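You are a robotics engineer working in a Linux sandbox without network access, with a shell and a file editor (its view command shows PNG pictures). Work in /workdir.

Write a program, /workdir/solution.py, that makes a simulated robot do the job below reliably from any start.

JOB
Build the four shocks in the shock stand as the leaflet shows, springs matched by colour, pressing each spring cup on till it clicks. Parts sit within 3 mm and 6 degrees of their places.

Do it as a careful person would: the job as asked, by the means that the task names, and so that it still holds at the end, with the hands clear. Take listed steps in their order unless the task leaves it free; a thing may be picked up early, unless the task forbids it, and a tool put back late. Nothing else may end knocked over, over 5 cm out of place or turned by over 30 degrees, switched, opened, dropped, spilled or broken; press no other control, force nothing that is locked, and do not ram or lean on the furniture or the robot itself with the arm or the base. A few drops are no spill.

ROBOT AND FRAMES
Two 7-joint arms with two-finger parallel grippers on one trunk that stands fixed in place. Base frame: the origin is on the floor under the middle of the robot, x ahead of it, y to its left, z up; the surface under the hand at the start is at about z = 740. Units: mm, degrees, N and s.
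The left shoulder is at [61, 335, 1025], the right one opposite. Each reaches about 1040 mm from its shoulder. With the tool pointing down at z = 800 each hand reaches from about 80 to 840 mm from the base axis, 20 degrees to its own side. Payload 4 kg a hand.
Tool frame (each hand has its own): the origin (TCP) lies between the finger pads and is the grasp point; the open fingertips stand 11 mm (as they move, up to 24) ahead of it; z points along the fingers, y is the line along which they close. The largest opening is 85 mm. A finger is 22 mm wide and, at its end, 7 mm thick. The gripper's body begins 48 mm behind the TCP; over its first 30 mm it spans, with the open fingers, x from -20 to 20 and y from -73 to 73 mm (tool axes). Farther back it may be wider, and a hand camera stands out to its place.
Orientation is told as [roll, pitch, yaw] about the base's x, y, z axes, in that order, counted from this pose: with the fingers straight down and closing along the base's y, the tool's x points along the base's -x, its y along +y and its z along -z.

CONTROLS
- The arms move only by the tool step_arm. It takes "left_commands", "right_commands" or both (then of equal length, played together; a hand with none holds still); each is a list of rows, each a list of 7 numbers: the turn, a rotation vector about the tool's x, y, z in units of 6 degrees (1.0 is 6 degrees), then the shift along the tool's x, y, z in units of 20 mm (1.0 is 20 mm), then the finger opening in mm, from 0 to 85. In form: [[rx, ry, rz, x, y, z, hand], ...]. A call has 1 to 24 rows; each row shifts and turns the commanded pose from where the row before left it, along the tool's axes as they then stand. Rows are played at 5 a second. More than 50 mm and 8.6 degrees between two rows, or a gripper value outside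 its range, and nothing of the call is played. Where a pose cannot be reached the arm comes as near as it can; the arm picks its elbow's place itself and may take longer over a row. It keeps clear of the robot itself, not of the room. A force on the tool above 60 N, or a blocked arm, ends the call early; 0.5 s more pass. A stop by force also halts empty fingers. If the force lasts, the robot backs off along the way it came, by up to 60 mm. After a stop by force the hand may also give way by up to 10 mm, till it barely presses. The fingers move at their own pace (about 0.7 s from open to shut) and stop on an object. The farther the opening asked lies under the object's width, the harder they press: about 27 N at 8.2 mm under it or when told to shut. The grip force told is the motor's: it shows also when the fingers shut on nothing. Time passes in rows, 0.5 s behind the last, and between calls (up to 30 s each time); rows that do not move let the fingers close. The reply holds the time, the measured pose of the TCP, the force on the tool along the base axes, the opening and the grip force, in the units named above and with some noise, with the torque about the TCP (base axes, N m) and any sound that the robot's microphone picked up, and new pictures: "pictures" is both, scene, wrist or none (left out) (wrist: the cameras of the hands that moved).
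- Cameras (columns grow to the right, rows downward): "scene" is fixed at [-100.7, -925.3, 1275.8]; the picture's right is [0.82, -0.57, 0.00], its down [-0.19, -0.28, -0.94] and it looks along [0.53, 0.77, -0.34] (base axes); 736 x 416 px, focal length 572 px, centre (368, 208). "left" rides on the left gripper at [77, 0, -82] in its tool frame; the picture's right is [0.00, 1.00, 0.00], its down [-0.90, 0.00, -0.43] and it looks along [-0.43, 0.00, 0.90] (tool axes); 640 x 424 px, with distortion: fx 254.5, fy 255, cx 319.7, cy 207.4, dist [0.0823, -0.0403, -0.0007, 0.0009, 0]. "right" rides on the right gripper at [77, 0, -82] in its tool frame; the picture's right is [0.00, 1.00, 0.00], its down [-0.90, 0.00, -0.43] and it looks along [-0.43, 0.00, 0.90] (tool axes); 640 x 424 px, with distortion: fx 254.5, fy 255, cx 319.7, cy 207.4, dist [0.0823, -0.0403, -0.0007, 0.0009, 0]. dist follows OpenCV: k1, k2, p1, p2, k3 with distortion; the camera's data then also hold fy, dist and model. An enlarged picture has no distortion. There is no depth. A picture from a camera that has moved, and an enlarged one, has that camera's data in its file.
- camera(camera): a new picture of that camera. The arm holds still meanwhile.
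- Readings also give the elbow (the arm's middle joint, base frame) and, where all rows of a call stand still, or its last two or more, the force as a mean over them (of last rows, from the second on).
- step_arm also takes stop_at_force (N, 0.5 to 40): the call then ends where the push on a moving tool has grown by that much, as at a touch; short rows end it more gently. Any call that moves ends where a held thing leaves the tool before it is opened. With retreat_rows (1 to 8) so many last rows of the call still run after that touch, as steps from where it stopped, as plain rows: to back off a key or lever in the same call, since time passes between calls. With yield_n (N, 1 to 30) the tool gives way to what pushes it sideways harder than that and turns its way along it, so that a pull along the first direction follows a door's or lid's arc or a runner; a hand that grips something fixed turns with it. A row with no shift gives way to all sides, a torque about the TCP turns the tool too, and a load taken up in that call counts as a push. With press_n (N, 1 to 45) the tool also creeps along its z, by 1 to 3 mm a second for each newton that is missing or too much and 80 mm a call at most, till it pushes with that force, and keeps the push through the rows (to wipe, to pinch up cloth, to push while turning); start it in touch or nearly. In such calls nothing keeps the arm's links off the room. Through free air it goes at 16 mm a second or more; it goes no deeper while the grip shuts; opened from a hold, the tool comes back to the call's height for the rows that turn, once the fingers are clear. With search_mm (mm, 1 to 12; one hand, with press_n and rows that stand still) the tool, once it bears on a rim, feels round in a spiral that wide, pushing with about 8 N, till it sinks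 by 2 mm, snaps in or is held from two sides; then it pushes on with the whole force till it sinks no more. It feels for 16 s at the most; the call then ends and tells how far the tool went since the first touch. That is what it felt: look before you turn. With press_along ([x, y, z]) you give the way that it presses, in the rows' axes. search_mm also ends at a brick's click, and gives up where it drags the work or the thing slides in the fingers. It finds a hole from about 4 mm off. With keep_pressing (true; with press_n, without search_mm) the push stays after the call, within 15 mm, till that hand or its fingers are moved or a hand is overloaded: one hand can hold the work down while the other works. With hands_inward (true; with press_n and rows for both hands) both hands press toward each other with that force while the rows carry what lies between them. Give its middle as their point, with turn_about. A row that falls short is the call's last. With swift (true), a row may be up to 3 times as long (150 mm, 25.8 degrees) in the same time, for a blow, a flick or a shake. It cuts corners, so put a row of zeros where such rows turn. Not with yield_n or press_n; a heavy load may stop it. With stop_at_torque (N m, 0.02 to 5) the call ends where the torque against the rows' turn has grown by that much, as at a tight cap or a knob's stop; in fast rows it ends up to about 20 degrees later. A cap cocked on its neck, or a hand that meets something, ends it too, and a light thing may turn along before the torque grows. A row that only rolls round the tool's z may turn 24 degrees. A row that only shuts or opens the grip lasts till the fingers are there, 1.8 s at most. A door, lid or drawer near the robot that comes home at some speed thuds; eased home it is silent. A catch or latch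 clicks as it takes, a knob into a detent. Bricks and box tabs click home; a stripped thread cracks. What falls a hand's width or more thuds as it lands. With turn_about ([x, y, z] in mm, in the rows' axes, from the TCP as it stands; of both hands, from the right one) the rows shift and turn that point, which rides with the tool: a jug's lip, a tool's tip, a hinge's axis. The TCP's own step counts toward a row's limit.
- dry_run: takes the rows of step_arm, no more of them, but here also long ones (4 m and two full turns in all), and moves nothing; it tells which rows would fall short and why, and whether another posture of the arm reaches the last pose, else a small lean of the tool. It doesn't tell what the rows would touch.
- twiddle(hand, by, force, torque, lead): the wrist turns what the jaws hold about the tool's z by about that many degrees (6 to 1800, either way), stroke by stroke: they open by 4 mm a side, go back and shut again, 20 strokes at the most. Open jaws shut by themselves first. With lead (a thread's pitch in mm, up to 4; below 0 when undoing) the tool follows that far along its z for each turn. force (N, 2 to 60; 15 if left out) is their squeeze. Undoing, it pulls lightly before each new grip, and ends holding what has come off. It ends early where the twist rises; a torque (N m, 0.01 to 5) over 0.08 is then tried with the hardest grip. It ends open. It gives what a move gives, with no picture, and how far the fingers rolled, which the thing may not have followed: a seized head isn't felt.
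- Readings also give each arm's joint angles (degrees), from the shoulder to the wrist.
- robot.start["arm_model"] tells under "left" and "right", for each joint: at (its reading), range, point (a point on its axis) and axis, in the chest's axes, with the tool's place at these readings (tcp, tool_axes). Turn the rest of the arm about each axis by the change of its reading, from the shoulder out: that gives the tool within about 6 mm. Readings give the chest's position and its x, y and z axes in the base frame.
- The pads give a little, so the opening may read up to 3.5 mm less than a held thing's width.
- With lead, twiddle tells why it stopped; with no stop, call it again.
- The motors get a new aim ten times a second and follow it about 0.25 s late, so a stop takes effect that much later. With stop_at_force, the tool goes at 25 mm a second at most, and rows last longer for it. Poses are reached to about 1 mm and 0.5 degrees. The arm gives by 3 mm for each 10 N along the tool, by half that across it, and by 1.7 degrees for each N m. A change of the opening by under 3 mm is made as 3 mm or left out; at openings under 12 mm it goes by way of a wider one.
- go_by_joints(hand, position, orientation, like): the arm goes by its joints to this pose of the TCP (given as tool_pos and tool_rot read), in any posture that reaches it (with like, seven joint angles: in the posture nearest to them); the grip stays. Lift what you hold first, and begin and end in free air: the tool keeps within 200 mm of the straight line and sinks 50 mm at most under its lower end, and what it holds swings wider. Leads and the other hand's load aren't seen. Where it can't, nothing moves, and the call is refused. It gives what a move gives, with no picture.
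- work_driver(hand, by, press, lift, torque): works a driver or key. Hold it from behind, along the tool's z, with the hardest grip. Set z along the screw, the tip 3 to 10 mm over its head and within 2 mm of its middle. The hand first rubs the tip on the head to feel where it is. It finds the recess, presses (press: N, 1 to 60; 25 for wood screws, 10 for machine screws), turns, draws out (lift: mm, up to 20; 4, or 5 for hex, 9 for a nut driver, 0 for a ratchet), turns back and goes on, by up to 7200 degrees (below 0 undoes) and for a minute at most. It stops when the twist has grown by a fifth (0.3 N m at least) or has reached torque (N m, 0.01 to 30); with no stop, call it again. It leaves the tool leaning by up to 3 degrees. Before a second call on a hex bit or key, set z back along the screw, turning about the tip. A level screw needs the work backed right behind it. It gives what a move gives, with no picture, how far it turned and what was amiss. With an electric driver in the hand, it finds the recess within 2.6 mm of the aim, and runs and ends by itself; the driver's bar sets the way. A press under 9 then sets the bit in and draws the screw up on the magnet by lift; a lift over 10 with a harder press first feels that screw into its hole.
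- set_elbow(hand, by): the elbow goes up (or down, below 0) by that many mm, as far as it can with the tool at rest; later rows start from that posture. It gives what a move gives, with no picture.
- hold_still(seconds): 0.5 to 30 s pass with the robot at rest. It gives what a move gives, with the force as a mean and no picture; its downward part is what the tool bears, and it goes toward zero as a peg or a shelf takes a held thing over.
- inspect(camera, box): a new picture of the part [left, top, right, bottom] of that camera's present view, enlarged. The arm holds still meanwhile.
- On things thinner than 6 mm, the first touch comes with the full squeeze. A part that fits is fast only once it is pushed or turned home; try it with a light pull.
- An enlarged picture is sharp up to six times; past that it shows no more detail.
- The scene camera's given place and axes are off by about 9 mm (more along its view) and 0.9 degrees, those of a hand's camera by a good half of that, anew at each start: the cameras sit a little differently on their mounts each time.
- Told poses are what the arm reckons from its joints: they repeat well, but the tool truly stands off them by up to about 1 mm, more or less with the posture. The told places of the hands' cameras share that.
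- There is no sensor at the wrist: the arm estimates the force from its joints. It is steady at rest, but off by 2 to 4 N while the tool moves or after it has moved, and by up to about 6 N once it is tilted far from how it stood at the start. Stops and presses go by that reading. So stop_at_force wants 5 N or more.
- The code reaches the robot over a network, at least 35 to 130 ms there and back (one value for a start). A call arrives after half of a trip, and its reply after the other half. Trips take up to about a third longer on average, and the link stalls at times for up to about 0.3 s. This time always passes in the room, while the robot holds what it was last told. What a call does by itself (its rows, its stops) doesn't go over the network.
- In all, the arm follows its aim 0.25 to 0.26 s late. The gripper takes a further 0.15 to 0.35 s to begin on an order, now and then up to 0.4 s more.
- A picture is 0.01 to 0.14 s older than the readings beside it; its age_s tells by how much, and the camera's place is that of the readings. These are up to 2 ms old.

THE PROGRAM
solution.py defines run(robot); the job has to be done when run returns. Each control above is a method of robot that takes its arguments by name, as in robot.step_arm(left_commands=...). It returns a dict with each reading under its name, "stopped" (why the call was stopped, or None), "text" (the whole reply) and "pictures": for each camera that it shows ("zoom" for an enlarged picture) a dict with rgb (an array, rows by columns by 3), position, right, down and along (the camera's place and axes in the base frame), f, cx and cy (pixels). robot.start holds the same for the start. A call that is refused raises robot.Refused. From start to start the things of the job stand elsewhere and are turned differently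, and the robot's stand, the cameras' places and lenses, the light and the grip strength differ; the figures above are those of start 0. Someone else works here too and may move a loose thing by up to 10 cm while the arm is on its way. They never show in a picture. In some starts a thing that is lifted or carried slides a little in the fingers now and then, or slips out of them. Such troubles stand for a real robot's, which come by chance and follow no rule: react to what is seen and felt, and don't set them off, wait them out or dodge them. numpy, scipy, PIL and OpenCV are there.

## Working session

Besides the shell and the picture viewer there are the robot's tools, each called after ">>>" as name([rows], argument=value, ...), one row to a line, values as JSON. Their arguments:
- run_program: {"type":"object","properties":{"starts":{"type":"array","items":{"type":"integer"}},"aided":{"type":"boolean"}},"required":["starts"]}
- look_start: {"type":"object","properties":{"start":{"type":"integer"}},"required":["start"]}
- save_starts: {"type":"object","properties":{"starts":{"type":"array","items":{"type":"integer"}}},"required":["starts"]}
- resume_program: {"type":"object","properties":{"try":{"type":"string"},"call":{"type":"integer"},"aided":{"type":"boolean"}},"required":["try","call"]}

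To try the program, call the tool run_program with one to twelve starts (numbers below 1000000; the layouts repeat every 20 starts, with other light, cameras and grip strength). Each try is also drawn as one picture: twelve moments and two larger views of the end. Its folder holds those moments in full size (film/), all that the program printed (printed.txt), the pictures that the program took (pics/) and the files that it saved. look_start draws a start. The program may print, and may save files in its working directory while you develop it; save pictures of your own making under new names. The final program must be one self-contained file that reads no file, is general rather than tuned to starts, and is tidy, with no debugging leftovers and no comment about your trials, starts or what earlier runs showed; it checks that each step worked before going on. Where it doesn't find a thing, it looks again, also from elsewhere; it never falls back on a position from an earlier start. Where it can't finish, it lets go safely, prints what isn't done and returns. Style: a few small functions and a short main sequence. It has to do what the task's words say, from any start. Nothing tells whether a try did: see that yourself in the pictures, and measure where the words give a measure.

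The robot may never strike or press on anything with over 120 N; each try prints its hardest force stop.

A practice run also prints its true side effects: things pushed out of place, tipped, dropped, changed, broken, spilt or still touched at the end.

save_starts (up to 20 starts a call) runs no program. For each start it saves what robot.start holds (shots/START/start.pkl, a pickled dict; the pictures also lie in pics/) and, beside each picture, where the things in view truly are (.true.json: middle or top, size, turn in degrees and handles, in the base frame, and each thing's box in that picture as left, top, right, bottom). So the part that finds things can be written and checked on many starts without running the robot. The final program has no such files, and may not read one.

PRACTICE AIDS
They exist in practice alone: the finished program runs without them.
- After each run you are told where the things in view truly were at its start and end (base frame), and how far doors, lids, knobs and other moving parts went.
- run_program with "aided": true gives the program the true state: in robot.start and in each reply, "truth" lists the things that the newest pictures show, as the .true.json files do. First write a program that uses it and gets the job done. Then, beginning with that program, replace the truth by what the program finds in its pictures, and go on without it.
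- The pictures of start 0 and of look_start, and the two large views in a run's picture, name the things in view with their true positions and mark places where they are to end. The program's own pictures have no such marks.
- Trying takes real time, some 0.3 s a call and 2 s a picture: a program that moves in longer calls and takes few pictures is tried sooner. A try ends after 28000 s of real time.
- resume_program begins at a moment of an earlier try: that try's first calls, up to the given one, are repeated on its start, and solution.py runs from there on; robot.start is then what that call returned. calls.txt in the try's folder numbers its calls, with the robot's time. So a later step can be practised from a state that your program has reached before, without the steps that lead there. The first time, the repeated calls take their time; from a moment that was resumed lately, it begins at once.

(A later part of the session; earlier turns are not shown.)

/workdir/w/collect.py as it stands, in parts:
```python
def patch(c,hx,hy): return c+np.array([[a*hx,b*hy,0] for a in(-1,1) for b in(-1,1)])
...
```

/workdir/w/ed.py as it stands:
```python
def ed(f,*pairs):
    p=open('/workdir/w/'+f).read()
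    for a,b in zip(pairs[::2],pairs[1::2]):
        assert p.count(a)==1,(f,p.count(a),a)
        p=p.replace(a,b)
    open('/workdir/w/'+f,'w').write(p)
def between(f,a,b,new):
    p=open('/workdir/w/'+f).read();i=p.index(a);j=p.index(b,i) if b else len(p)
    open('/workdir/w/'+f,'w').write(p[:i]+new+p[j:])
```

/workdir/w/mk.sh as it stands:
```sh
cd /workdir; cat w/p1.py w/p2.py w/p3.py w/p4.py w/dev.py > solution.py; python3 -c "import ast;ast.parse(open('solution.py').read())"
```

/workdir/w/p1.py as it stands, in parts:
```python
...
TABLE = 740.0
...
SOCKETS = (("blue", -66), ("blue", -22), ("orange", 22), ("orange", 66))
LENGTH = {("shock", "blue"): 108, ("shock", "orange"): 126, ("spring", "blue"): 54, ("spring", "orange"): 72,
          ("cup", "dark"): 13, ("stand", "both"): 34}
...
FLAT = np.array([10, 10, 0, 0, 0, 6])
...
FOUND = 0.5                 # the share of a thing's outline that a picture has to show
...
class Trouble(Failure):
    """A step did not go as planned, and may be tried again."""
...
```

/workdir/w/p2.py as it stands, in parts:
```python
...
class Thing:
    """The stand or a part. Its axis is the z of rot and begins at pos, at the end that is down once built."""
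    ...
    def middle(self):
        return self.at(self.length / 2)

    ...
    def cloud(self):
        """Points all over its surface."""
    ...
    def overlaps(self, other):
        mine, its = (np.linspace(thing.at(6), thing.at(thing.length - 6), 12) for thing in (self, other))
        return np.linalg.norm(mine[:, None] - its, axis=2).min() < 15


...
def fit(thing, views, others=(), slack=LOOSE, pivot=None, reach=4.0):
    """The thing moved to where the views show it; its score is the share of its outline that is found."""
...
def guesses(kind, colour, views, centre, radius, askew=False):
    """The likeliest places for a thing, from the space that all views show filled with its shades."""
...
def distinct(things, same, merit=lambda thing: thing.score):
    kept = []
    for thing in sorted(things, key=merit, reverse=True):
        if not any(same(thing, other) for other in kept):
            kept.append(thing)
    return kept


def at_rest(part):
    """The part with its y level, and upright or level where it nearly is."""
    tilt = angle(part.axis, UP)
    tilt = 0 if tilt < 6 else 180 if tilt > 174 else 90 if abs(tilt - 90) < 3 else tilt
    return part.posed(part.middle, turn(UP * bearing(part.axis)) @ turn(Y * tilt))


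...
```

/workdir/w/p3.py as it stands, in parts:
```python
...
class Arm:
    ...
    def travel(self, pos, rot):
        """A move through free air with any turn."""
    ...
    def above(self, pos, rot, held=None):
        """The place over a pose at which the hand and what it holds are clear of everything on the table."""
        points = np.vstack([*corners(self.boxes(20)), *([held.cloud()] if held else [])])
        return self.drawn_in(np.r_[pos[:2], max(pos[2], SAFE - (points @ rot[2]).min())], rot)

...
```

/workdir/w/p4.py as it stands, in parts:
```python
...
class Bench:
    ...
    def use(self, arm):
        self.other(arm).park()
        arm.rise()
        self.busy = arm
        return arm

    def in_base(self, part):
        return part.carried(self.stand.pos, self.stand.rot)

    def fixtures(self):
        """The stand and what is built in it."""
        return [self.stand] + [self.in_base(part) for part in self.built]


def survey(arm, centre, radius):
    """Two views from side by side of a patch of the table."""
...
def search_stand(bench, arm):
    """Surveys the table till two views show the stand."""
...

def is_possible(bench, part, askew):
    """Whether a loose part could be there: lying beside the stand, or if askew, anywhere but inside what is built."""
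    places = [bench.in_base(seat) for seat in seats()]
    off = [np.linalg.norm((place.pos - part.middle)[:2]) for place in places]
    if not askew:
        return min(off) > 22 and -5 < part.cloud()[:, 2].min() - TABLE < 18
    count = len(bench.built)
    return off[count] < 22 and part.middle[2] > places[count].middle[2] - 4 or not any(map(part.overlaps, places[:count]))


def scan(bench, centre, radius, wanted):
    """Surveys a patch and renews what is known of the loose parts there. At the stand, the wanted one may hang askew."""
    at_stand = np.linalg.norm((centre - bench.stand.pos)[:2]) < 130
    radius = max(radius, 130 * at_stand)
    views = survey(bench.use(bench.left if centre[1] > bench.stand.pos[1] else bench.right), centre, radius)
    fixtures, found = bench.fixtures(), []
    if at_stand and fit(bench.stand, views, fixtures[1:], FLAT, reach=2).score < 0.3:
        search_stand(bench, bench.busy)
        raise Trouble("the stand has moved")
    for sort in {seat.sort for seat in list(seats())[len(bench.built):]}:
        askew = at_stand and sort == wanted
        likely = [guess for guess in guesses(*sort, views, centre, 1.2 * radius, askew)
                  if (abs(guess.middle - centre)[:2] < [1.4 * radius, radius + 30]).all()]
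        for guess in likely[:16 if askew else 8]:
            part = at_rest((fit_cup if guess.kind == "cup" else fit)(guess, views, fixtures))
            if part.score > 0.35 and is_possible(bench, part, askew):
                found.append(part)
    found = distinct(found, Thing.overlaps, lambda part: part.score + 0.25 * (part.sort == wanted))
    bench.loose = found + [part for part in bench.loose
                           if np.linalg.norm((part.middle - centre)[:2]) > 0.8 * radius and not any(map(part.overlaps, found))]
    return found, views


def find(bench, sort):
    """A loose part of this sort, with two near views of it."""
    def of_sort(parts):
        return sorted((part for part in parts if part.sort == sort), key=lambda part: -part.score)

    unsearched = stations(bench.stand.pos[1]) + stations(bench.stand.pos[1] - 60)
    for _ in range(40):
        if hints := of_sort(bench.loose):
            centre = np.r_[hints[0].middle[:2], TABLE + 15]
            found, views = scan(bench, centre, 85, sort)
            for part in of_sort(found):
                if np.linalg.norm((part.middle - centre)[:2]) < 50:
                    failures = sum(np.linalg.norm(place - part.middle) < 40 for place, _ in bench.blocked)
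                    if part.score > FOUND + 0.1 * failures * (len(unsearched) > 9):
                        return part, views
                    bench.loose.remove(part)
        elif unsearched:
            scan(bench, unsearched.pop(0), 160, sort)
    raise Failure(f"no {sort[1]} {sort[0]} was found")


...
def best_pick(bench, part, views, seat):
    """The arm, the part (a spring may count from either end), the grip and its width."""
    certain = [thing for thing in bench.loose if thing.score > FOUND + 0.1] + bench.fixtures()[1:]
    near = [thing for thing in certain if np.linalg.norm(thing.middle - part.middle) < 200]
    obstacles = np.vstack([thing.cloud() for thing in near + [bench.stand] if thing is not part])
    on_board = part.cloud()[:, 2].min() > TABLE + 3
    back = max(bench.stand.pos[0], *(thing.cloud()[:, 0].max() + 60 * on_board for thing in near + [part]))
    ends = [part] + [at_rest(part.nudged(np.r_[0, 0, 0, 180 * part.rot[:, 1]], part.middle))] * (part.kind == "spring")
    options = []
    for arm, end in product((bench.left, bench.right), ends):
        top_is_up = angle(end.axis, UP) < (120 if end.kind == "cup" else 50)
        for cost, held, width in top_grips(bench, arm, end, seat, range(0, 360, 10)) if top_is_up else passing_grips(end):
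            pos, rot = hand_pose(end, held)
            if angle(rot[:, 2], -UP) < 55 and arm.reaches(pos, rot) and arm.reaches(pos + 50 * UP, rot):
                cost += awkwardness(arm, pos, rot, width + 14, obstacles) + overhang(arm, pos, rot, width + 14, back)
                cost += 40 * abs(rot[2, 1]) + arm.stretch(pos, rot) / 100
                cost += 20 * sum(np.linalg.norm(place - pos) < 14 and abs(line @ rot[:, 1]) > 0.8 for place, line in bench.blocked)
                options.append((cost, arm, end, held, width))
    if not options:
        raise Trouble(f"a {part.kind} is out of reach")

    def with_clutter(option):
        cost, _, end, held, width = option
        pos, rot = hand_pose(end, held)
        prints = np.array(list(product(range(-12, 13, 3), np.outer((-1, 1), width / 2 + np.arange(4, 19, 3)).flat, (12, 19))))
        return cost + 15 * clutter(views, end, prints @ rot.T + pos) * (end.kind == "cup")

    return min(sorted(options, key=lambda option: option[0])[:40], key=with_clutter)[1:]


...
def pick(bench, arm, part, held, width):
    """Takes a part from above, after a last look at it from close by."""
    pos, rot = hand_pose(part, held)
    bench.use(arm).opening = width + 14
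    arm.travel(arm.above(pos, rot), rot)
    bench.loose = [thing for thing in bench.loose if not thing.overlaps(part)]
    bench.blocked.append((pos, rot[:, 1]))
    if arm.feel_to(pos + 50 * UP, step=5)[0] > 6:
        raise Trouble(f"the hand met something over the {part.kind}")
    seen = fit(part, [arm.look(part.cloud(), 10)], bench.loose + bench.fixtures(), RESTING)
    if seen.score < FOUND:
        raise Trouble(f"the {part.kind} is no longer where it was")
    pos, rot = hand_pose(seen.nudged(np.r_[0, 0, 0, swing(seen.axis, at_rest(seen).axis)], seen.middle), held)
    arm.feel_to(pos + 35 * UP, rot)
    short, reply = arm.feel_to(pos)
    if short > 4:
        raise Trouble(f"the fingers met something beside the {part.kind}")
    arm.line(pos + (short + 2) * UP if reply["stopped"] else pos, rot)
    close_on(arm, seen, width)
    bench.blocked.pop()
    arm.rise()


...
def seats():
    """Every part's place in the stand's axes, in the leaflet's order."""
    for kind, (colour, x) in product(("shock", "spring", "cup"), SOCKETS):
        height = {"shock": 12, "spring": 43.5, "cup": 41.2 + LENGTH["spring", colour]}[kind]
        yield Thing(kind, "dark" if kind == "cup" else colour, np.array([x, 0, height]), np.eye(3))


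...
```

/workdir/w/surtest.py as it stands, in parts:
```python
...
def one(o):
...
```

```bash
cd /workdir/w && python3 - <<'E'
from ed import *
between('p4.py','def is_possible(','def find(','''def is_possible(bench, part, askew):
    """Whether a loose part could be there: lying clear of the seats, or askew at the stand but not in what is built."""
    places, count = [bench.in_base(seat) for seat in seats()], len(bench.built)
    off = [np.linalg.norm((place.pos - part.middle)[:2]) for place in places]
    if askew and min(off) < 80:
        on_its_way = off[count] < 22 and part.middle[2] > places[count].middle[2] - 4
        return on_its_way or not any(map(part.overlaps, places[:count]))
    return min(off) > 22 and -5 < part.cloud()[:, 2].min() - TABLE < 18


def parts_in(bench, views, centre, radius, sort, askew):
    """The loose parts of a sort that the views show in a patch. Behind the stand, the leaflet's print may pass for one."""
    likely = [guess for guess in guesses(*sort, views, centre, 1.2 * radius, askew)
              if (abs(guess.middle - centre)[:2] < [1.4 * radius, radius + 30]).all() and is_possible(bench, guess, askew)]
    for guess in likely[:12 if askew else 8]:
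        part = at_rest((fit_cup if guess.kind == "cup" else fit)(guess, views, bench.fixtures()))
        enough = 0.65 if part.middle[0] > bench.stand.pos[0] + 150 else 0.35
        if part.score > enough and is_possible(bench, part, askew):
            yield part


def scan(bench, centre, radius, wanted):
    """Surveys a patch and renews what is known of the loose parts there. At the stand, the wanted one may hang askew."""
    at_stand = np.linalg.norm((centre - bench.stand.pos)[:2]) < 130
    radius = max(radius, 130 * at_stand)
    views = survey(bench.use(bench.left if centre[1] > bench.stand.pos[1] else bench.right), centre, radius)
    if at_stand and fit(bench.stand, views, bench.fixtures()[1:], FLAT, reach=2).score < 0.3:
        search_stand(bench, bench.busy)
        raise Trouble("the stand has moved")
    searches = {(seat.sort, askew) for seat in seats()[len(bench.built):]
                for askew in (False, at_stand and seat.sort == wanted)}
    found = [part for search in searches for part in parts_in(bench, views, centre, radius, *search)]
    found = distinct(found, Thing.overlaps, lambda part: part.score + 0.25 * (part.sort == wanted))
    bench.loose = found + [old for old in bench.loose if np.linalg.norm((old.middle - centre)[:2]) > 0.8 * radius
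                           and not any(new.overlaps(old) and new.score > old.score - 0.1 for new in found)]
    return found, views


''')
ed('p4.py','''    certain = [thing for thing in bench.loose if thing.score > FOUND + 0.1] + bench.fixtures()[1:]
    near = [thing for thing in certain if np.linalg.norm(thing.middle - part.middle) < 200]
    obstacles = np.vstack([thing.cloud() for thing in near + [bench.stand] if thing is not part])
''','''    others = [thing for thing in bench.loose if thing.score > FOUND + 0.1 and not thing.overlaps(part)]
    near = [thing for thing in others + bench.fixtures()[1:] if np.linalg.norm(thing.middle - part.middle) < 200]
    obstacles = np.vstack([thing.cloud() for thing in near + [bench.stand]])
''','''    bench.use(arm).opening = width + 14
    arm.travel(arm.above(pos, rot), rot)
    bench.loose = [thing for thing in bench.loose if not thing.overlaps(part)]
    bench.blocked.append((pos, rot[:, 1]))
''','''    bench.loose = [thing for thing in bench.loose if not thing.overlaps(part)]
    bench.blocked.append((pos, rot[:, 1]))
    bench.use(arm).opening = width + 14
    arm.travel(arm.above(pos, rot), rot)
''','''    for kind, (colour, x) in product(("shock", "spring", "cup"), SOCKETS):
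        height = {"shock": 12, "spring": 43.5, "cup": 41.2 + LENGTH["spring", colour]}[kind]
        yield Thing(kind, "dark" if kind == "cup" else colour, np.array([x, 0, height]), np.eye(3))
''','''    places = [("shock", colour, x, 12) for colour, x in SOCKETS] + [("spring", colour, x, 43.5) for colour, x in SOCKETS]
    places += [("cup", "dark", x, 41.2 + LENGTH["spring", colour]) for colour, x in SOCKETS]
    return [Thing(kind, colour, np.array([x, 0, height]), np.eye(3)) for kind, colour, x, height in places]
''')
E
bash mk.sh; cat surtest.py | head -40
```

```text
from tv import *
from multiprocessing import Pool
S=[o for o in pickle.load(open('surset.pkl','rb')) if o[2] in sys.argv[1].split(',')]
def one(o):
    run,i,kind,c,rad,a,b=o;V=[mk(a),mk(b)];t0=time.process_time();out=[]
    likely=[g for g in guesses('cup','dark',V,c,1.2*rad) if (abs(g.middle-c)[:2]<[1.4*rad,rad+30]).all()]
    F=[(k,g,at_rest(fit_cup(g,V,()))) for k,g in enumerate(likely[:8])]
    F=[(k,g,f) for k,g,f in F if -5<f.cloud()[:,2].min()-740<18];T=a['truth']
    for t in T:
        p=np.array(t['centre'],float)
        if 'cup' in t['name'] and p[2]<765 and (abs(p-c)[:2]<[1.2*rad,.85*rad]).all():
            m=[x for x in F if np.linalg.norm(x[2].middle-p)<8]
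            if not m:
                r=[(k,round(float(g.score),2)) for k,g in enumerate(likely) if np.linalg.norm((g.middle-p)[:2])<8];out.append(('MISS',run,i,int(rad),int(t['tilt']),r));continue
            k,g,f=max(m,key=lambda x:x[2].score);bad=abs(angle(f.axis,UP)-t['tilt'])>12 or f.score<(.5 if rad<100 else .35) or np.linalg.norm(f.middle-p)>4
            out.append(('BAD' if bad else 'ok',run,i,int(rad),int(t['tilt']),'rank %d g %.2f s %.2f tilt %d'%(k,g.score,f.score,angle(f.axis,UP)),f.middle-p,f.score))
    for k,g,f in F:
        n=min(T,key=lambda t:np.linalg.norm(f.middle-t['centre']));dist=np.linalg.norm(f.middle-n['centre'])
        if f.score>.35 and not('cup' in n['name'] and dist<8): out.append(('FALSE',run,i,int(rad),'rank %d g %.2f s %.2f tilt %d'%(k,g.score,f.score,angle(f.axis,UP)),n['name'],int(dist)))
    return out,time.process_time()-t0
with Pool(2) as p: R=p.map(one,S,1)
A=sum((r[0] for r in R),[]);print('cpu',np.mean([r[1] for r in R]))
np.set_printoptions(precision=2)
for big in 0,1:
  for name,lo,hi in('up',-1,6),('lean',6,60),('side',60,135),('inv',135,181):
    x=[a for a in A if a[0]!='FALSE' and lo<a[4]<=hi and (a[3]>100)==big];ok=[a for a in x if a[0]=='ok']
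    if x: print(big,name,len(ok),'of',len(x),*([np.percentile([a[7] for a in ok],[0,50]),'err',np.mean([a[6] for a in ok],0),np.std([a[6] for a in ok],0)] if ok else []))
print('false',sum(a[0]=='FALSE' for a in A),'over .5:',sum(a[0]=='FALSE' and float(a[4].split()[5])>.5 for a in A))
for a in A:
    if a[0]!='ok' and not(a[0]=='FALSE' and float(a[4].split()[5])<.45): print(*a[:7])
```

>>> run_program(starts=[200,201,202,203,204,205,206,207,208,209,210,211])

```text
start 200: the program ran to its end; ended at 914 s after 500 calls; force stops 0; side effects: none; picture: runs/016_start200/film.png
truly, at the start (base frame, mm): shock stand middle [528.0, -6.0, 757.0], turned -146.0 degrees; short shock absorber middle [543.0, 375.0, 764.0], turned 94.0 degrees; long shock absorber middle [555.0, 329.0, 764.0], turned 94.0 degrees; long shock absorber middle [558.0, 283.0, 764.0], turned 94.0 degrees; short shock absorber middle [552.0, 237.0, 764.0], turned 94.0 degrees; long coil spring middle [553.0, -121.0, 782.0], turned -78.0 degrees; short coil spring middle [567.0, -175.0, 773.0], turned -106.0 degrees; short coil spring middle [546.0, -233.0, 773.0], turned -88.0 degrees; long coil spring middle [547.0, -279.0, 782.0], turned -88.0 degrees; spring cup middle [483.0, -143.0, 752.0], turned -88.0 degrees; spring cup middle [485.0, -189.0, 752.0], turned -88.0 degrees; spring cup middle [459.0, -229.0, 752.0], turned -176.0 degrees; spring cup middle [487.0, -281.0, 752.0], turned -88.0 degrees; peg board middle [515.0, -211.0, 751.0], turned -88.0 degrees; notched board middle [558.0, 306.0, 752.0], turned -86.0 degrees; leaflet middle [769.0, 60.0, 873.0], turned -89.0 degrees
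truly, at the end (base frame, mm): shock stand middle [528.0, -6.0, 757.0], turned -146.0 degrees; short shock absorber middle [583.0, 32.0, 806.0], turned 35.0 degrees; long shock absorber middle [510.0, -17.0, 815.0], turned 30.0 degrees; long shock absorber middle [474.0, -42.0, 815.0], turned 30.0 degrees; short shock absorber middle [547.0, 7.0, 806.0], turned 34.0 degrees; long coil spring middle [474.0, -43.0, 820.0], turned -70.0 degrees; short coil spring middle [583.0, 33.0, 811.0], turned -114.0 degrees; short coil spring middle [547.0, 8.0, 811.0], turned -100.0 degrees; long coil spring middle [510.0, -17.0, 820.0], turned -60.0 degrees; spring cup middle [474.0, -42.0, 860.0], turned -154.0 degrees; spring cup middle [583.0, 32.0, 842.0], turned -81.0 degrees; spring cup middle [510.0, -17.0, 860.0], turned 128.0 degrees; spring cup middle [547.0, 7.0, 842.0], turned -97.0 degrees; notched board middle [558.0, 306.0, 752.0], turned -86.0 degrees; peg board middle [515.0, -211.0, 751.0], turned -88.0 degrees; sensor plug middle [634.0, 535.0, 746.0], turned 90.0 degrees

start 201: the program ran to its end; ended at 1094 s after 598 calls; force stops 0; side effects: none; picture: runs/016_start201/film.png
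truly, at the start (base frame, mm): shock stand middle [501.0, 20.0, 757.0], turned 45.0 degrees; short shock absorber middle [532.0, 362.0, 764.0], turned 102.0 degrees; long shock absorber middle [551.0, 319.0, 764.0], turned 102.0 degrees; long shock absorber middle [560.0, 274.0, 764.0], turned 102.0 degrees; short shock absorber middle [561.0, 227.0, 764.0], turned 102.0 degrees; long coil spring middle [550.0, -151.0, 782.0], turned -90.0 degrees; short coil spring middle [550.0, -197.0, 773.0], turned -90.0 degrees; short coil spring middle [550.0, -243.0, 773.0], turned -90.0 degrees; long coil spring middle [570.0, -359.0, 752.0], turned -1.0 degrees; spring cup middle [468.0, -128.0, 752.0], turned -139.0 degrees; spring cup middle [490.0, -197.0, 752.0], turned -90.0 degrees; spring cup middle [490.0, -243.0, 752.0], turned -90.0 degrees; spring cup middle [490.0, -289.0, 752.0], turned -90.0 degrees; peg board middle [520.0, -220.0, 751.0], turned -90.0 degrees; notched board middle [556.0, 297.0, 752.0], turned -78.0 degrees; leaflet middle [779.0, 55.0, 873.0], turned -89.0 degrees
truly, at the end (base frame, mm): shock stand middle [501.0, 20.0, 757.0], turned 45.0 degrees; short shock absorber middle [486.0, 5.0, 806.0], turned 58.0 degrees; long shock absorber middle [517.0, 36.0, 815.0], turned 43.0 degrees; long shock absorber middle [548.0, 67.0, 815.0], turned 35.0 degrees; short shock absorber middle [454.0, -27.0, 806.0], turned 45.0 degrees; long coil spring middle [548.0, 67.0, 820.0], turned -114.0 degrees; short coil spring middle [486.0, 5.0, 811.0], turned -90.0 degrees; short coil spring middle [455.0, -26.0, 811.0], turned -74.0 degrees; long coil spring middle [516.0, 36.0, 820.0], turned -60.0 degrees; spring cup middle [548.0, 67.0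, 860.0], turned -102.0 degrees; spring cup middle [517.0, 36.0, 860.0], turned -43.0 degrees; spring cup middle [454.0, -27.0, 842.0], turned -49.0 degrees; spring cup middle [486.0, 5.0, 842.0], turned -96.0 degrees; notched board middle [556.0, 297.0, 752.0], turned -78.0 degrees; peg board middle [520.0, -220.0, 751.0], turned -90.0 degrees; sensor plug middle [634.0, 535.0, 746.0], turned 90.0 degrees
652 Trying again: the part left the fingers.

start 202: the program ran to its end; ended at 929 s after 500 calls; force stops 0; side effects: none; picture: runs/016_start202/film.png
truly, at the start (base frame, mm): shock stand middle [493.0, 53.0, 757.0], turned -101.0 degrees; short shock absorber middle [522.0, 406.0, 764.0], turned 80.0 degrees; long shock absorber middle [523.0, 359.0, 764.0], turned 80.0 degrees; long shock absorber middle [515.0, 313.0, 764.0], turned 80.0 degrees; short shock absorber middle [498.0, 270.0, 764.0], turned 80.0 degrees; long coil spring middle [571.0, -103.0, 782.0], turned 70.0 degrees; short coil spring middle [550.0, -147.0, 773.0], turned -90.0 degrees; short coil spring middle [550.0, -193.0, 773.0], turned -90.0 degrees; long coil spring middle [550.0, -239.0, 782.0], turned -90.0 degrees; spring cup middle [490.0, -101.0, 752.0], turned -90.0 degrees; spring cup middle [490.0, -147.0, 752.0], turned -90.0 degrees; spring cup middle [490.0, -193.0, 752.0], turned -90.0 degrees; spring cup middle [490.0, -239.0, 752.0], turned -90.0 degrees; notched board middle [520.0, 336.0, 752.0], turned -100.0 degrees; peg board middle [520.0, -170.0, 751.0], turned -90.0 degrees; leaflet middle [778.0, 112.0, 873.0], turned -82.0 degrees
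truly, at the end (base frame, mm): shock stand middle [493.0, 53.0, 757.0], turned -101.0 degrees; short shock absorber middle [498.0, 75.0, 806.0], turned -101.0 degrees; long shock absorber middle [489.0, 31.0, 815.0], turned -116.0 degrees; long shock absorber middle [480.0, -12.0, 815.0], turned -109.0 degrees; short shock absorber middle [506.0, 117.0, 806.0], turned -101.0 degrees; long coil spring middle [481.0, -12.0, 820.0], turned 87.0 degrees; short coil spring middle [498.0, 74.0, 811.0], turned -77.0 degrees; short coil spring middle [507.0, 118.0, 811.0], turned -79.0 degrees; long coil spring middle [489.0, 31.0, 820.0], turned -64.0 degrees; spring cup middle [506.0, 117.0, 842.0], turned -66.0 degrees; spring cup middle [480.0, -12.0, 860.0], turned -30.0 degrees; spring cup middle [498.0, 75.0, 842.0], turned -78.0 degrees; spring cup middle [489.0, 31.0, 860.0], turned -86.0 degrees; notched board middle [520.0, 336.0, 752.0], turned -100.0 degrees; peg board middle [520.0, -170.0, 751.0], turned -90.0 degrees; sensor plug middle [634.0, 585.0, 746.0], turned 90.0 degrees

start 203: the program ran to its end; ended at 1043 s after 589 calls; force stops 0; side effects: none; picture: runs/016_start203/film.png
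truly, at the start (base frame, mm): shock stand middle [534.0, -8.0, 757.0], turned -58.0 degrees; short shock absorber middle [547.0, 322.0, 764.0], turned 87.0 degrees; long shock absorber middle [554.0, 276.0, 764.0], turned 87.0 degrees; long shock absorber middle [552.0, 230.0, 764.0], turned 87.0 degrees; short shock absorber middle [541.0, 184.0, 764.0], turned 87.0 degrees; long coil spring middle [565.0, -199.0, 782.0], turned -100.0 degrees; short coil spring middle [557.0, -244.0, 773.0], turned -100.0 degrees; short coil spring middle [549.0, -290.0, 773.0], turned -100.0 degrees; long coil spring middle [614.0, -346.0, 752.0], turned 83.0 degrees; spring cup middle [479.0, -167.0, 752.0], turned 23.0 degrees; spring cup middle [498.0, -234.0, 752.0], turned -100.0 degrees; spring cup middle [490.0, -280.0, 752.0], turned -100.0 degrees; spring cup middle [482.0, -325.0, 752.0], turned -100.0 degrees; peg board middle [524.0, -262.0, 751.0], turned -100.0 degrees; notched board middle [554.0, 253.0, 752.0], turned -93.0 degrees; leaflet middle [768.0, 29.0, 873.0], turned -90.0 degrees
truly, at the end (base frame, mm): shock stand middle [534.0, -8.0, 757.0], turned -58.0 degrees; short shock absorber middle [499.0, 49.0, 806.0], turned -58.0 degrees; long shock absorber middle [568.0, -64.0, 815.0], turned -55.0 degrees; long shock absorber middle [545.0, -26.0, 815.0], turned -57.0 degrees; short shock absorber middle [522.0, 11.0, 806.0], turned -58.0 degrees; long coil spring middle [544.0, -26.0, 820.0], turned -52.0 degrees; short coil spring middle [523.0, 11.0, 811.0], turned -72.0 degrees; short coil spring middle [499.0, 49.0, 811.0], turned -54.0 degrees; long coil spring middle [567.0, -65.0, 820.0], turned 164.0 degrees; spring cup middle [499.0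, 49.0, 842.0], turned 81.0 degrees; spring cup middle [522.0, 11.0, 842.0], turned -52.0 degrees; spring cup middle [568.0, -64.0, 860.0], turned 91.0 degrees; spring cup middle [545.0, -26.0, 860.0], turned -103.0 degrees; peg board middle [524.0, -262.0, 751.0], turned -100.0 degrees; notched board middle [554.0, 253.0, 752.0], turned -93.0 degrees; sensor plug middle [634.0, 485.0, 746.0], turned 90.0 degrees
924 Trying again: the cup is not seen in the fingers.
928 Trying again: the cup is not seen in the fingers.
932 Trying again: the cup is not seen in the fingers.
937 Trying again: the cup is not seen in the fingers.
976 Trying again: the fingers did not close on the cup.

start 204: the program ran to its end; ended at 933 s after 514 calls; force stops 1, the hardest at 60 N; side effects: none; picture: runs/016_start204/film.png
truly, at the start (base frame, mm): shock stand middle [457.0, 59.0, 757.0], turned 133.0 degrees; short shock absorber middle [453.0, 359.0, 764.0], turned 92.0 degrees; long shock absorber middle [464.0, 314.0, 764.0], turned 92.0 degrees; long shock absorber middle [466.0, 268.0, 764.0], turned 92.0 degrees; short shock absorber middle [458.0, 222.0, 764.0], turned 92.0 degrees; long coil spring middle [506.0, -153.0, 782.0], turned -96.0 degrees; short coil spring middle [501.0, -199.0, 773.0], turned -96.0 degrees; short coil spring middle [527.0, -252.0, 773.0], turned -96.0 degrees; long coil spring middle [514.0, -294.0, 782.0], turned -25.0 degrees; spring cup middle [410.0, -132.0, 750.0], turned -145.0 degrees; spring cup middle [462.0, -167.0, 752.0], turned 121.0 degrees; spring cup middle [412.0, -232.0, 752.0], turned 143.0 degrees; spring cup middle [432.0, -284.0, 752.0], turned -96.0 degrees; notched board middle [466.0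, 291.0, 752.0], turned -88.0 degrees; leaflet middle [698.0, 73.0, 873.0], turned -92.0 degrees; peg board middle [469.0, -218.0, 751.0], turned -96.0 degrees
truly, at the end (base frame, mm): shock stand middle [457.0, 59.0, 757.0], turned 133.0 degrees; short shock absorber middle [502.0, 11.0, 806.0], turned -47.0 degrees; long shock absorber middle [442.0, 75.0, 815.0], turned -43.0 degrees; long shock absorber middle [411.0, 107.0, 815.0], turned -45.0 degrees; short shock absorber middle [472.0, 43.0, 806.0], turned -47.0 degrees; long coil spring middle [441.0, 76.0, 820.0], turned -47.0 degrees; short coil spring middle [472.0, 43.0, 811.0], turned -55.0 degrees; short coil spring middle [502.0, 11.0, 811.0], turned -48.0 degrees; long coil spring middle [410.0, 106.0, 820.0], turned 41.0 degrees; spring cup middle [411.0, 107.0, 860.0], turned -40.0 degrees; spring cup middle [502.0, 11.0, 842.0], turned 137.0 degrees; spring cup middle [442.0, 75.0, 860.0], turned -128.0 degrees; spring cup middle [472.0, 43.0, 842.0], turned -55.0 degrees; notched board middle [466.0, 291.0, 752.0], turned -88.0 degrees; peg board middle [469.0, -219.0, 751.0], turned -96.0 degrees; sensor plug middle [584.0, 535.0, 746.0], turned 90.0 degrees

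start 205: the program ran to its end; ended at 943 s after 500 calls; force stops 0; side effects: none; picture: runs/016_start205/film.png
truly, at the start (base frame, mm): shock stand middle [552.0, -85.0, 757.0], turned 22.0 degrees; short shock absorber middle [525.0, 318.0, 764.0], turned 97.0 degrees; long shock absorber middle [540.0, 273.0, 764.0], turned 97.0 degrees; long shock absorber middle [546.0, 228.0, 764.0], turned 97.0 degrees; short shock absorber middle [543.0, 181.0, 764.0], turned 97.0 degrees; long coil spring middle [550.0, -201.0, 782.0], turned -90.0 degrees; short coil spring middle [550.0, -247.0, 773.0], turned -90.0 degrees; short coil spring middle [550.0, -293.0, 773.0], turned -90.0 degrees; long coil spring middle [550.0, -339.0, 782.0], turned -90.0 degrees; spring cup middle [506.0, -184.0, 752.0], turned -99.0 degrees; spring cup middle [490.0, -247.0, 752.0], turned -90.0 degrees; spring cup middle [490.0, -293.0, 752.0], turned -90.0 degrees; spring cup middle [490.0, -339.0, 752.0], turned -90.0 degrees; peg board middle [520.0, -270.0, 751.0], turned -90.0 degrees; leaflet middle [783.0, -10.0, 873.0], turned -94.0 degrees; notched board middle [544.0, 251.0, 752.0], turned -83.0 degrees
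truly, at the end (base frame, mm): shock stand middle [552.0, -85.0, 757.0], turned 22.0 degrees; short shock absorber middle [532.0, -93.0, 806.0], turned 21.0 degrees; long shock absorber middle [614.0, -60.0, 815.0], turned 20.0 degrees; long shock absorber middle [573.0, -77.0, 815.0], turned 21.0 degrees; short shock absorber middle [491.0, -109.0, 806.0], turned 22.0 degrees; long coil spring middle [614.0, -61.0, 820.0], turned -86.0 degrees; short coil spring middle [532.0, -93.0, 811.0], turned -111.0 degrees; short coil spring middle [491.0, -108.0, 811.0], turned -99.0 degrees; long coil spring middle [573.0, -77.0, 820.0], turned -64.0 degrees; spring cup middle [491.0, -109.0, 842.0], turned -11.0 degrees; spring cup middle [614.0, -60.0, 860.0], turned -56.0 degrees; spring cup middle [532.0, -93.0, 842.0], turned -89.0 degrees; spring cup middle [573.0, -77.0, 860.0], turned -104.0 degrees; peg board middle [520.0, -270.0, 751.0], turned -90.0 degrees; notched board middle [544.0, 251.0, 752.0], turned -83.0 degrees; sensor plug middle [634.0, 485.0, 746.0], turned 90.0 degrees

start 206: the program ran to its end; ended at 973 s after 518 calls; force stops 0; side effects: none; picture: runs/016_start206/film.png
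truly, at the start (base frame, mm): shock stand middle [553.0, 129.0, 757.0], turned 105.0 degrees; short shock absorber middle [483.0, 453.0, 764.0], turned 87.0 degrees; long shock absorber middle [490.0, 407.0, 764.0], turned 87.0 degrees; long shock absorber middle [487.0, 361.0, 764.0], turned 87.0 degrees; short shock absorber middle [475.0, 315.0, 764.0], turned 87.0 degrees; long coil spring middle [506.0, -48.0, 782.0], turned 10.0 degrees; short coil spring middle [550.0, -97.0, 773.0], turned -90.0 degrees; short coil spring middle [576.0, -143.0, 773.0], turned 38.0 degrees; long coil spring middle [619.0, -195.0, 752.0], turned 88.0 degrees; spring cup middle [457.0, -16.0, 749.0], turned -5.0 degrees; spring cup middle [490.0, -97.0, 752.0], turned -90.0 degrees; spring cup middle [490.0, -143.0, 752.0], turned -90.0 degrees; spring cup middle [490.0, -189.0, 752.0], turned -90.0 degrees; peg board middle [520.0, -120.0, 751.0], turned -90.0 degrees; notched board middle [489.0, 384.0, 752.0], turned -93.0 degrees; leaflet middle [783.0, 167.0, 873.0], turned -79.0 degrees
truly, at the end (base frame, mm): shock stand middle [553.0, 129.0, 757.0], turned 105.0 degrees; short shock absorber middle [559.0, 108.0, 806.0], turned 98.0 degrees; long shock absorber middle [547.0, 150.0, 815.0], turned 106.0 degrees; long shock absorber middle [535.0, 193.0, 815.0], turned 109.0 degrees; short shock absorber middle [569.0, 66.0, 806.0], turned -75.0 degrees; long coil spring middle [535.0, 192.0, 820.0], turned 37.0 degrees; short coil spring middle [559.0, 108.0, 811.0], turned -104.0 degrees; short coil spring middle [569.0, 66.0, 811.0], turned 32.0 degrees; long coil spring middle [547.0, 149.0, 820.0], turned 107.0 degrees; spring cup middle [535.0, 193.0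, 860.0], turned 10.0 degrees; spring cup middle [569.0, 66.0, 842.0], turned -142.0 degrees; spring cup middle [559.0, 108.0, 842.0], turned -142.0 degrees; spring cup middle [547.0, 150.0, 860.0], turned -77.0 degrees; notched board middle [489.0, 383.0, 752.0], turned -93.0 degrees; sensor plug middle [634.0, 635.0, 746.0], turned 90.0 degrees; peg board middle [520.0, -120.0, 751.0], turned -90.0 degrees

start 207: the program ran to its end; ended at 985 s after 524 calls; force stops 0; side effects: none; picture: runs/016_start207/film.png
truly, at the start (base frame, mm): shock stand middle [458.0, -45.0, 757.0], turned 66.0 degrees; short shock absorber middle [388.0, 306.0, 764.0], turned 87.0 degrees; long shock absorber middle [394.0, 259.0, 764.0], turned 87.0 degrees; long shock absorber middle [392.0, 213.0, 764.0], turned 87.0 degrees; short shock absorber middle [380.0, 168.0, 764.0], turned 87.0 degrees; long coil spring middle [501.0, -139.0, 752.0], turned -26.0 degrees; short coil spring middle [454.0, -246.0, 773.0], turned -93.0 degrees; short coil spring middle [451.0, -292.0, 773.0], turned -93.0 degrees; long coil spring middle [449.0, -338.0, 782.0], turned -93.0 degrees; spring cup middle [397.0, -197.0, 752.0], turned -93.0 degrees; spring cup middle [373.0, -236.0, 752.0], turned -93.0 degrees; spring cup middle [391.0, -288.0, 752.0], turned -93.0 degrees; spring cup middle [389.0, -334.0, 752.0], turned -93.0 degrees; peg board middle [423.0, -267.0, 751.0], turned -93.0 degrees; notched board middle [394.0, 236.0, 752.0], turned -93.0 degrees; leaflet middle [682.0, 25.0, 873.0], turned -98.0 degrees
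truly, at the end (base frame, mm): shock stand middle [458.0, -45.0, 757.0], turned 66.0 degrees; short shock absorber middle [431.0, -106.0, 806.0], turned -114.0 degrees; long shock absorber middle [467.0, -25.0, 815.0], turned 63.0 degrees; long shock absorber middle [486.0, 15.0, 815.0], turned 62.0 degrees; short shock absorber middle [449.0, -65.0, 806.0], turned -119.0 degrees; long coil spring middle [486.0, 15.0, 820.0], turned -9.0 degrees; short coil spring middle [431.0, -106.0, 811.0], turned -77.0 degrees; short coil spring middle [450.0, -65.0, 811.0], turned -95.0 degrees; long coil spring middle [468.0, -26.0, 820.0], turned -52.0 degrees; spring cup middle [467.0, -25.0, 860.0], turned -70.0 degrees; spring cup middle [486.0, 15.0, 860.0], turned -17.0 degrees; spring cup middle [431.0, -106.0, 842.0], turned -78.0 degrees; spring cup middle [449.0, -65.0, 842.0], turned -96.0 degrees; sensor plug middle [534.0, 485.0, 746.0], turned 90.0 degrees; peg board middle [424.0, -265.0, 751.0], turned -92.0 degrees; sensor plug middle [534.0, 527.0, 746.0], turned 90.0 degrees

start 208: the program ran to its end; ended at 949 s after 513 calls; force stops 0; side effects: none; picture: runs/016_start208/film.png
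truly, at the start (base frame, mm): shock stand middle [456.0, -30.0, 757.0], turned 36.0 degrees; short shock absorber middle [441.0, 250.0, 764.0], turned 104.0 degrees; long shock absorber middle [461.0, 208.0, 764.0], turned 104.0 degrees; long shock absorber middle [472.0, 163.0, 764.0], turned 104.0 degrees; short shock absorber middle [474.0, 116.0, 764.0], turned 104.0 degrees; long coil spring middle [576.0, -241.0, 752.0], turned 87.0 degrees; short coil spring middle [500.0, -297.0, 773.0], turned -90.0 degrees; short coil spring middle [500.0, -343.0, 773.0], turned -90.0 degrees; long coil spring middle [500.0, -389.0, 782.0], turned -90.0 degrees; spring cup middle [410.0, -240.0, 752.0], turned 83.0 degrees; spring cup middle [440.0, -297.0, 752.0], turned -90.0 degrees; spring cup middle [412.0, -341.0, 752.0], turned -55.0 degrees; spring cup middle [440.0, -389.0, 752.0], turned -90.0 degrees; notched board middle [467.0, 185.0, 752.0], turned -76.0 degrees; peg board middle [470.0, -320.0, 751.0], turned -90.0 degrees; leaflet middle [717.0, -65.0, 873.0], turned -88.0 degrees
truly, at the end (base frame, mm): shock stand middle [456.0, -30.0, 757.0], turned 36.0 degrees; short shock absorber middle [402.0, -68.0, 806.0], turned 37.0 degrees; long shock absorber middle [473.0, -17.0, 815.0], turned 38.0 degrees; long shock absorber middle [509.0, 9.0, 815.0], turned 38.0 degrees; short shock absorber middle [438.0, -43.0, 806.0], turned 36.0 degrees; long coil spring middle [473.0, -17.0, 820.0], turned 52.0 degrees; short coil spring middle [403.0, -68.0, 811.0], turned -75.0 degrees; short coil spring middle [438.0, -43.0, 811.0], turned -93.0 degrees; long coil spring middle [510.0, 8.0, 820.0], turned -43.0 degrees; spring cup middle [438.0, -43.0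, 842.0], turned 111.0 degrees; spring cup middle [402.0, -68.0, 842.0], turned -43.0 degrees; spring cup middle [509.0, 9.0, 860.0], turned -42.0 degrees; spring cup middle [473.0, -17.0, 860.0], turned -99.0 degrees; peg board middle [470.0, -320.0, 751.0], turned -90.0 degrees; sensor plug middle [584.0, 435.0, 746.0], turned 90.0 degrees; sensor plug middle [584.0, 477.0, 746.0], turned 90.0 degrees

start 209: the program ran to its end; ended at 917 s after 514 calls; force stops 0; side effects: none; picture: runs/016_start209/film.png
truly, at the start (base frame, mm): shock stand middle [430.0, 26.0, 757.0], turned 151.0 degrees; short shock absorber middle [480.0, 365.0, 764.0], turned 92.0 degrees; long shock absorber middle [490.0, 320.0, 764.0], turned 92.0 degrees; long shock absorber middle [491.0, 274.0, 764.0], turned 92.0 degrees; short shock absorber middle [484.0, 227.0, 764.0], turned 92.0 degrees; long coil spring middle [521.0, -84.0, 752.0], turned -179.0 degrees; short coil spring middle [512.0, -176.0, 773.0], turned -50.0 degrees; short coil spring middle [500.0, -243.0, 773.0], turned -90.0 degrees; long coil spring middle [500.0, -289.0, 782.0], turned -90.0 degrees; spring cup middle [400.0, -150.0, 750.0], turned 37.0 degrees; spring cup middle [440.0, -197.0, 752.0], turned -90.0 degrees; spring cup middle [440.0, -243.0, 752.0], turned -90.0 degrees; spring cup middle [440.0, -289.0, 752.0], turned -90.0 degrees; peg board middle [470.0, -220.0, 751.0], turned -90.0 degrees; notched board middle [492.0, 297.0, 752.0], turned -88.0 degrees; leaflet middle [721.0, 111.0, 873.0], turned -96.0 degrees
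truly, at the end (base frame, mm): shock stand middle [430.0, 26.0, 757.0], turned 151.0 degrees; short shock absorber middle [489.0, -5.0, 806.0], turned -28.0 degrees; long shock absorber middle [372.0, 58.0, 815.0], turned -31.0 degrees; long shock absorber middle [411.0, 37.0, 815.0], turned -29.0 degrees; short shock absorber middle [450.0, 16.0, 806.0], turned -28.0 degrees; long coil spring middle [412.0, 37.0, 820.0], turned 17.0 degrees; short coil spring middle [489.0, -5.0, 811.0], turned 10.0 degrees; short coil spring middle [451.0, 16.0, 811.0], turned -47.0 degrees; long coil spring middle [371.0, 58.0, 820.0], turned -2.0 degrees; spring cup middle [372.0, 58.0, 860.0], turned -22.0 degrees; spring cup middle [489.0, -5.0, 842.0], turned -23.0 degrees; spring cup middle [450.0, 16.0, 842.0], turned -20.0 degrees; spring cup middle [411.0, 37.0, 860.0], turned -50.0 degrees; notched board middle [492.0, 297.0, 752.0], turned -88.0 degrees; peg board middle [470.0, -220.0, 751.0], turned -90.0 degrees; sensor plug middle [585.0, 535.0, 746.0], turned 90.0 degrees

start 210: the program ran to its end; ended at 943 s after 525 calls; force stops 0; side effects: none; picture: runs/016_start210/film.png
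truly, at the start (base frame, mm): shock stand middle [528.0, -12.0, 757.0], turned 53.0 degrees; short shock absorber middle [491.0, 312.0, 764.0], turned 108.0 degrees; long shock absorber middle [514.0, 271.0, 764.0], turned 108.0 degrees; long shock absorber middle [528.0, 228.0, 764.0], turned 108.0 degrees; short shock absorber middle [534.0, 181.0, 764.0], turned 108.0 degrees; long coil spring middle [618.0, -204.0, 752.0], turned 91.0 degrees; short coil spring middle [550.0, -247.0, 773.0], turned -90.0 degrees; short coil spring middle [550.0, -293.0, 773.0], turned -90.0 degrees; long coil spring middle [540.0, -409.0, 752.0], turned -4.0 degrees; spring cup middle [449.0, -211.0, 749.0], turned -93.0 degrees; spring cup middle [490.0, -247.0, 752.0], turned -90.0 degrees; spring cup middle [490.0, -293.0, 752.0], turned -90.0 degrees; spring cup middle [490.0, -339.0, 752.0], turned -90.0 degrees; peg board middle [520.0, -270.0, 751.0], turned -90.0 degrees; notched board middle [522.0, 250.0, 752.0], turned -72.0 degrees; leaflet middle [756.0, -28.0, 873.0], turned -85.0 degrees
truly, at the end (base frame, mm): shock stand middle [528.0, -12.0, 757.0], turned 53.0 degrees; short shock absorber middle [489.0, -65.0, 806.0], turned 53.0 degrees; long shock absorber middle [541.0, 5.0, 815.0], turned 51.0 degrees; long shock absorber middle [567.0, 40.0, 815.0], turned 53.0 degrees; short shock absorber middle [516.0, -30.0, 806.0], turned 52.0 degrees; long coil spring middle [568.0, 41.0, 820.0], turned -143.0 degrees; short coil spring middle [489.0, -65.0, 811.0], turned -83.0 degrees; short coil spring middle [517.0, -30.0, 811.0], turned -72.0 degrees; long coil spring middle [542.0, 4.0, 820.0], turned -22.0 degrees; spring cup middle [567.0, 40.0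, 860.0], turned -26.0 degrees; spring cup middle [489.0, -65.0, 842.0], turned -150.0 degrees; spring cup middle [516.0, -30.0, 842.0], turned -75.0 degrees; spring cup middle [541.0, 5.0, 860.0], turned -101.0 degrees; peg board middle [520.0, -270.0, 751.0], turned -90.0 degrees; notched board middle [522.0, 250.0, 752.0], turned -72.0 degrees; sensor plug middle [634.0, 485.0, 746.0], turned 90.0 degrees

start 211: the program ran to its end; ended at 964 s after 541 calls; force stops 0; side effects: none; picture: runs/016_start211/film.png
truly, at the start (base frame, mm): shock stand middle [381.0, -6.0, 757.0], turned 17.0 degrees; short shock absorber middle [403.0, 312.0, 764.0], turned 92.0 degrees; long shock absorber middle [414.0, 267.0, 764.0], turned 92.0 degrees; long shock absorber middle [416.0, 221.0, 764.0], turned 92.0 degrees; short shock absorber middle [409.0, 175.0, 764.0], turned 92.0 degrees; long coil spring middle [446.0, -137.0, 752.0], turned 175.0 degrees; short coil spring middle [456.0, -254.0, 773.0], turned -95.0 degrees; short coil spring middle [453.0, -300.0, 773.0], turned -95.0 degrees; long coil spring middle [524.0, -334.0, 752.0], turned -90.0 degrees; spring cup middle [400.0, -204.0, 752.0], turned -95.0 degrees; spring cup middle [397.0, -249.0, 752.0], turned -95.0 degrees; spring cup middle [393.0, -295.0, 752.0], turned -95.0 degrees; spring cup middle [389.0, -341.0, 752.0], turned -95.0 degrees; leaflet middle [681.0, 8.0, 873.0], turned -108.0 degrees; notched board middle [416.0, 244.0, 752.0], turned -88.0 degrees; peg board middle [425.0, -275.0, 751.0], turned -95.0 degrees
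truly, at the end (base frame, mm): shock stand middle [381.0, -6.0, 757.0], turned 17.0 degrees; short shock absorber middle [319.0, -26.0, 806.0], turned 18.0 degrees; long shock absorber middle [402.0, 0.0, 815.0], turned 32.0 degrees; long shock absorber middle [445.0, 13.0, 815.0], turned 19.0 degrees; short shock absorber middle [361.0, -12.0, 806.0], turned 19.0 degrees; long coil spring middle [401.0, 1.0, 820.0], turned 123.0 degrees; short coil spring middle [319.0, -27.0, 811.0], turned -85.0 degrees; short coil spring middle [361.0, -12.0, 811.0], turned -87.0 degrees; long coil spring middle [445.0, 12.0, 820.0], turned 49.0 degrees; spring cup middle [361.0, -12.0, 842.0], turned -98.0 degrees; spring cup middle [319.0, -26.0, 842.0], turned -96.0 degrees; spring cup middle [445.0, 13.0, 860.0], turned -60.0 degrees; spring cup middle [402.0, 0.0, 860.0], turned -120.0 degrees; sensor plug middle [535.0, 485.0, 746.0], turned 90.0 degrees; peg board middle [424.0, -274.0, 751.0], turned -95.0 degrees; sensor plug middle [535.0, 527.0, 746.0], turned 90.0 degrees
```

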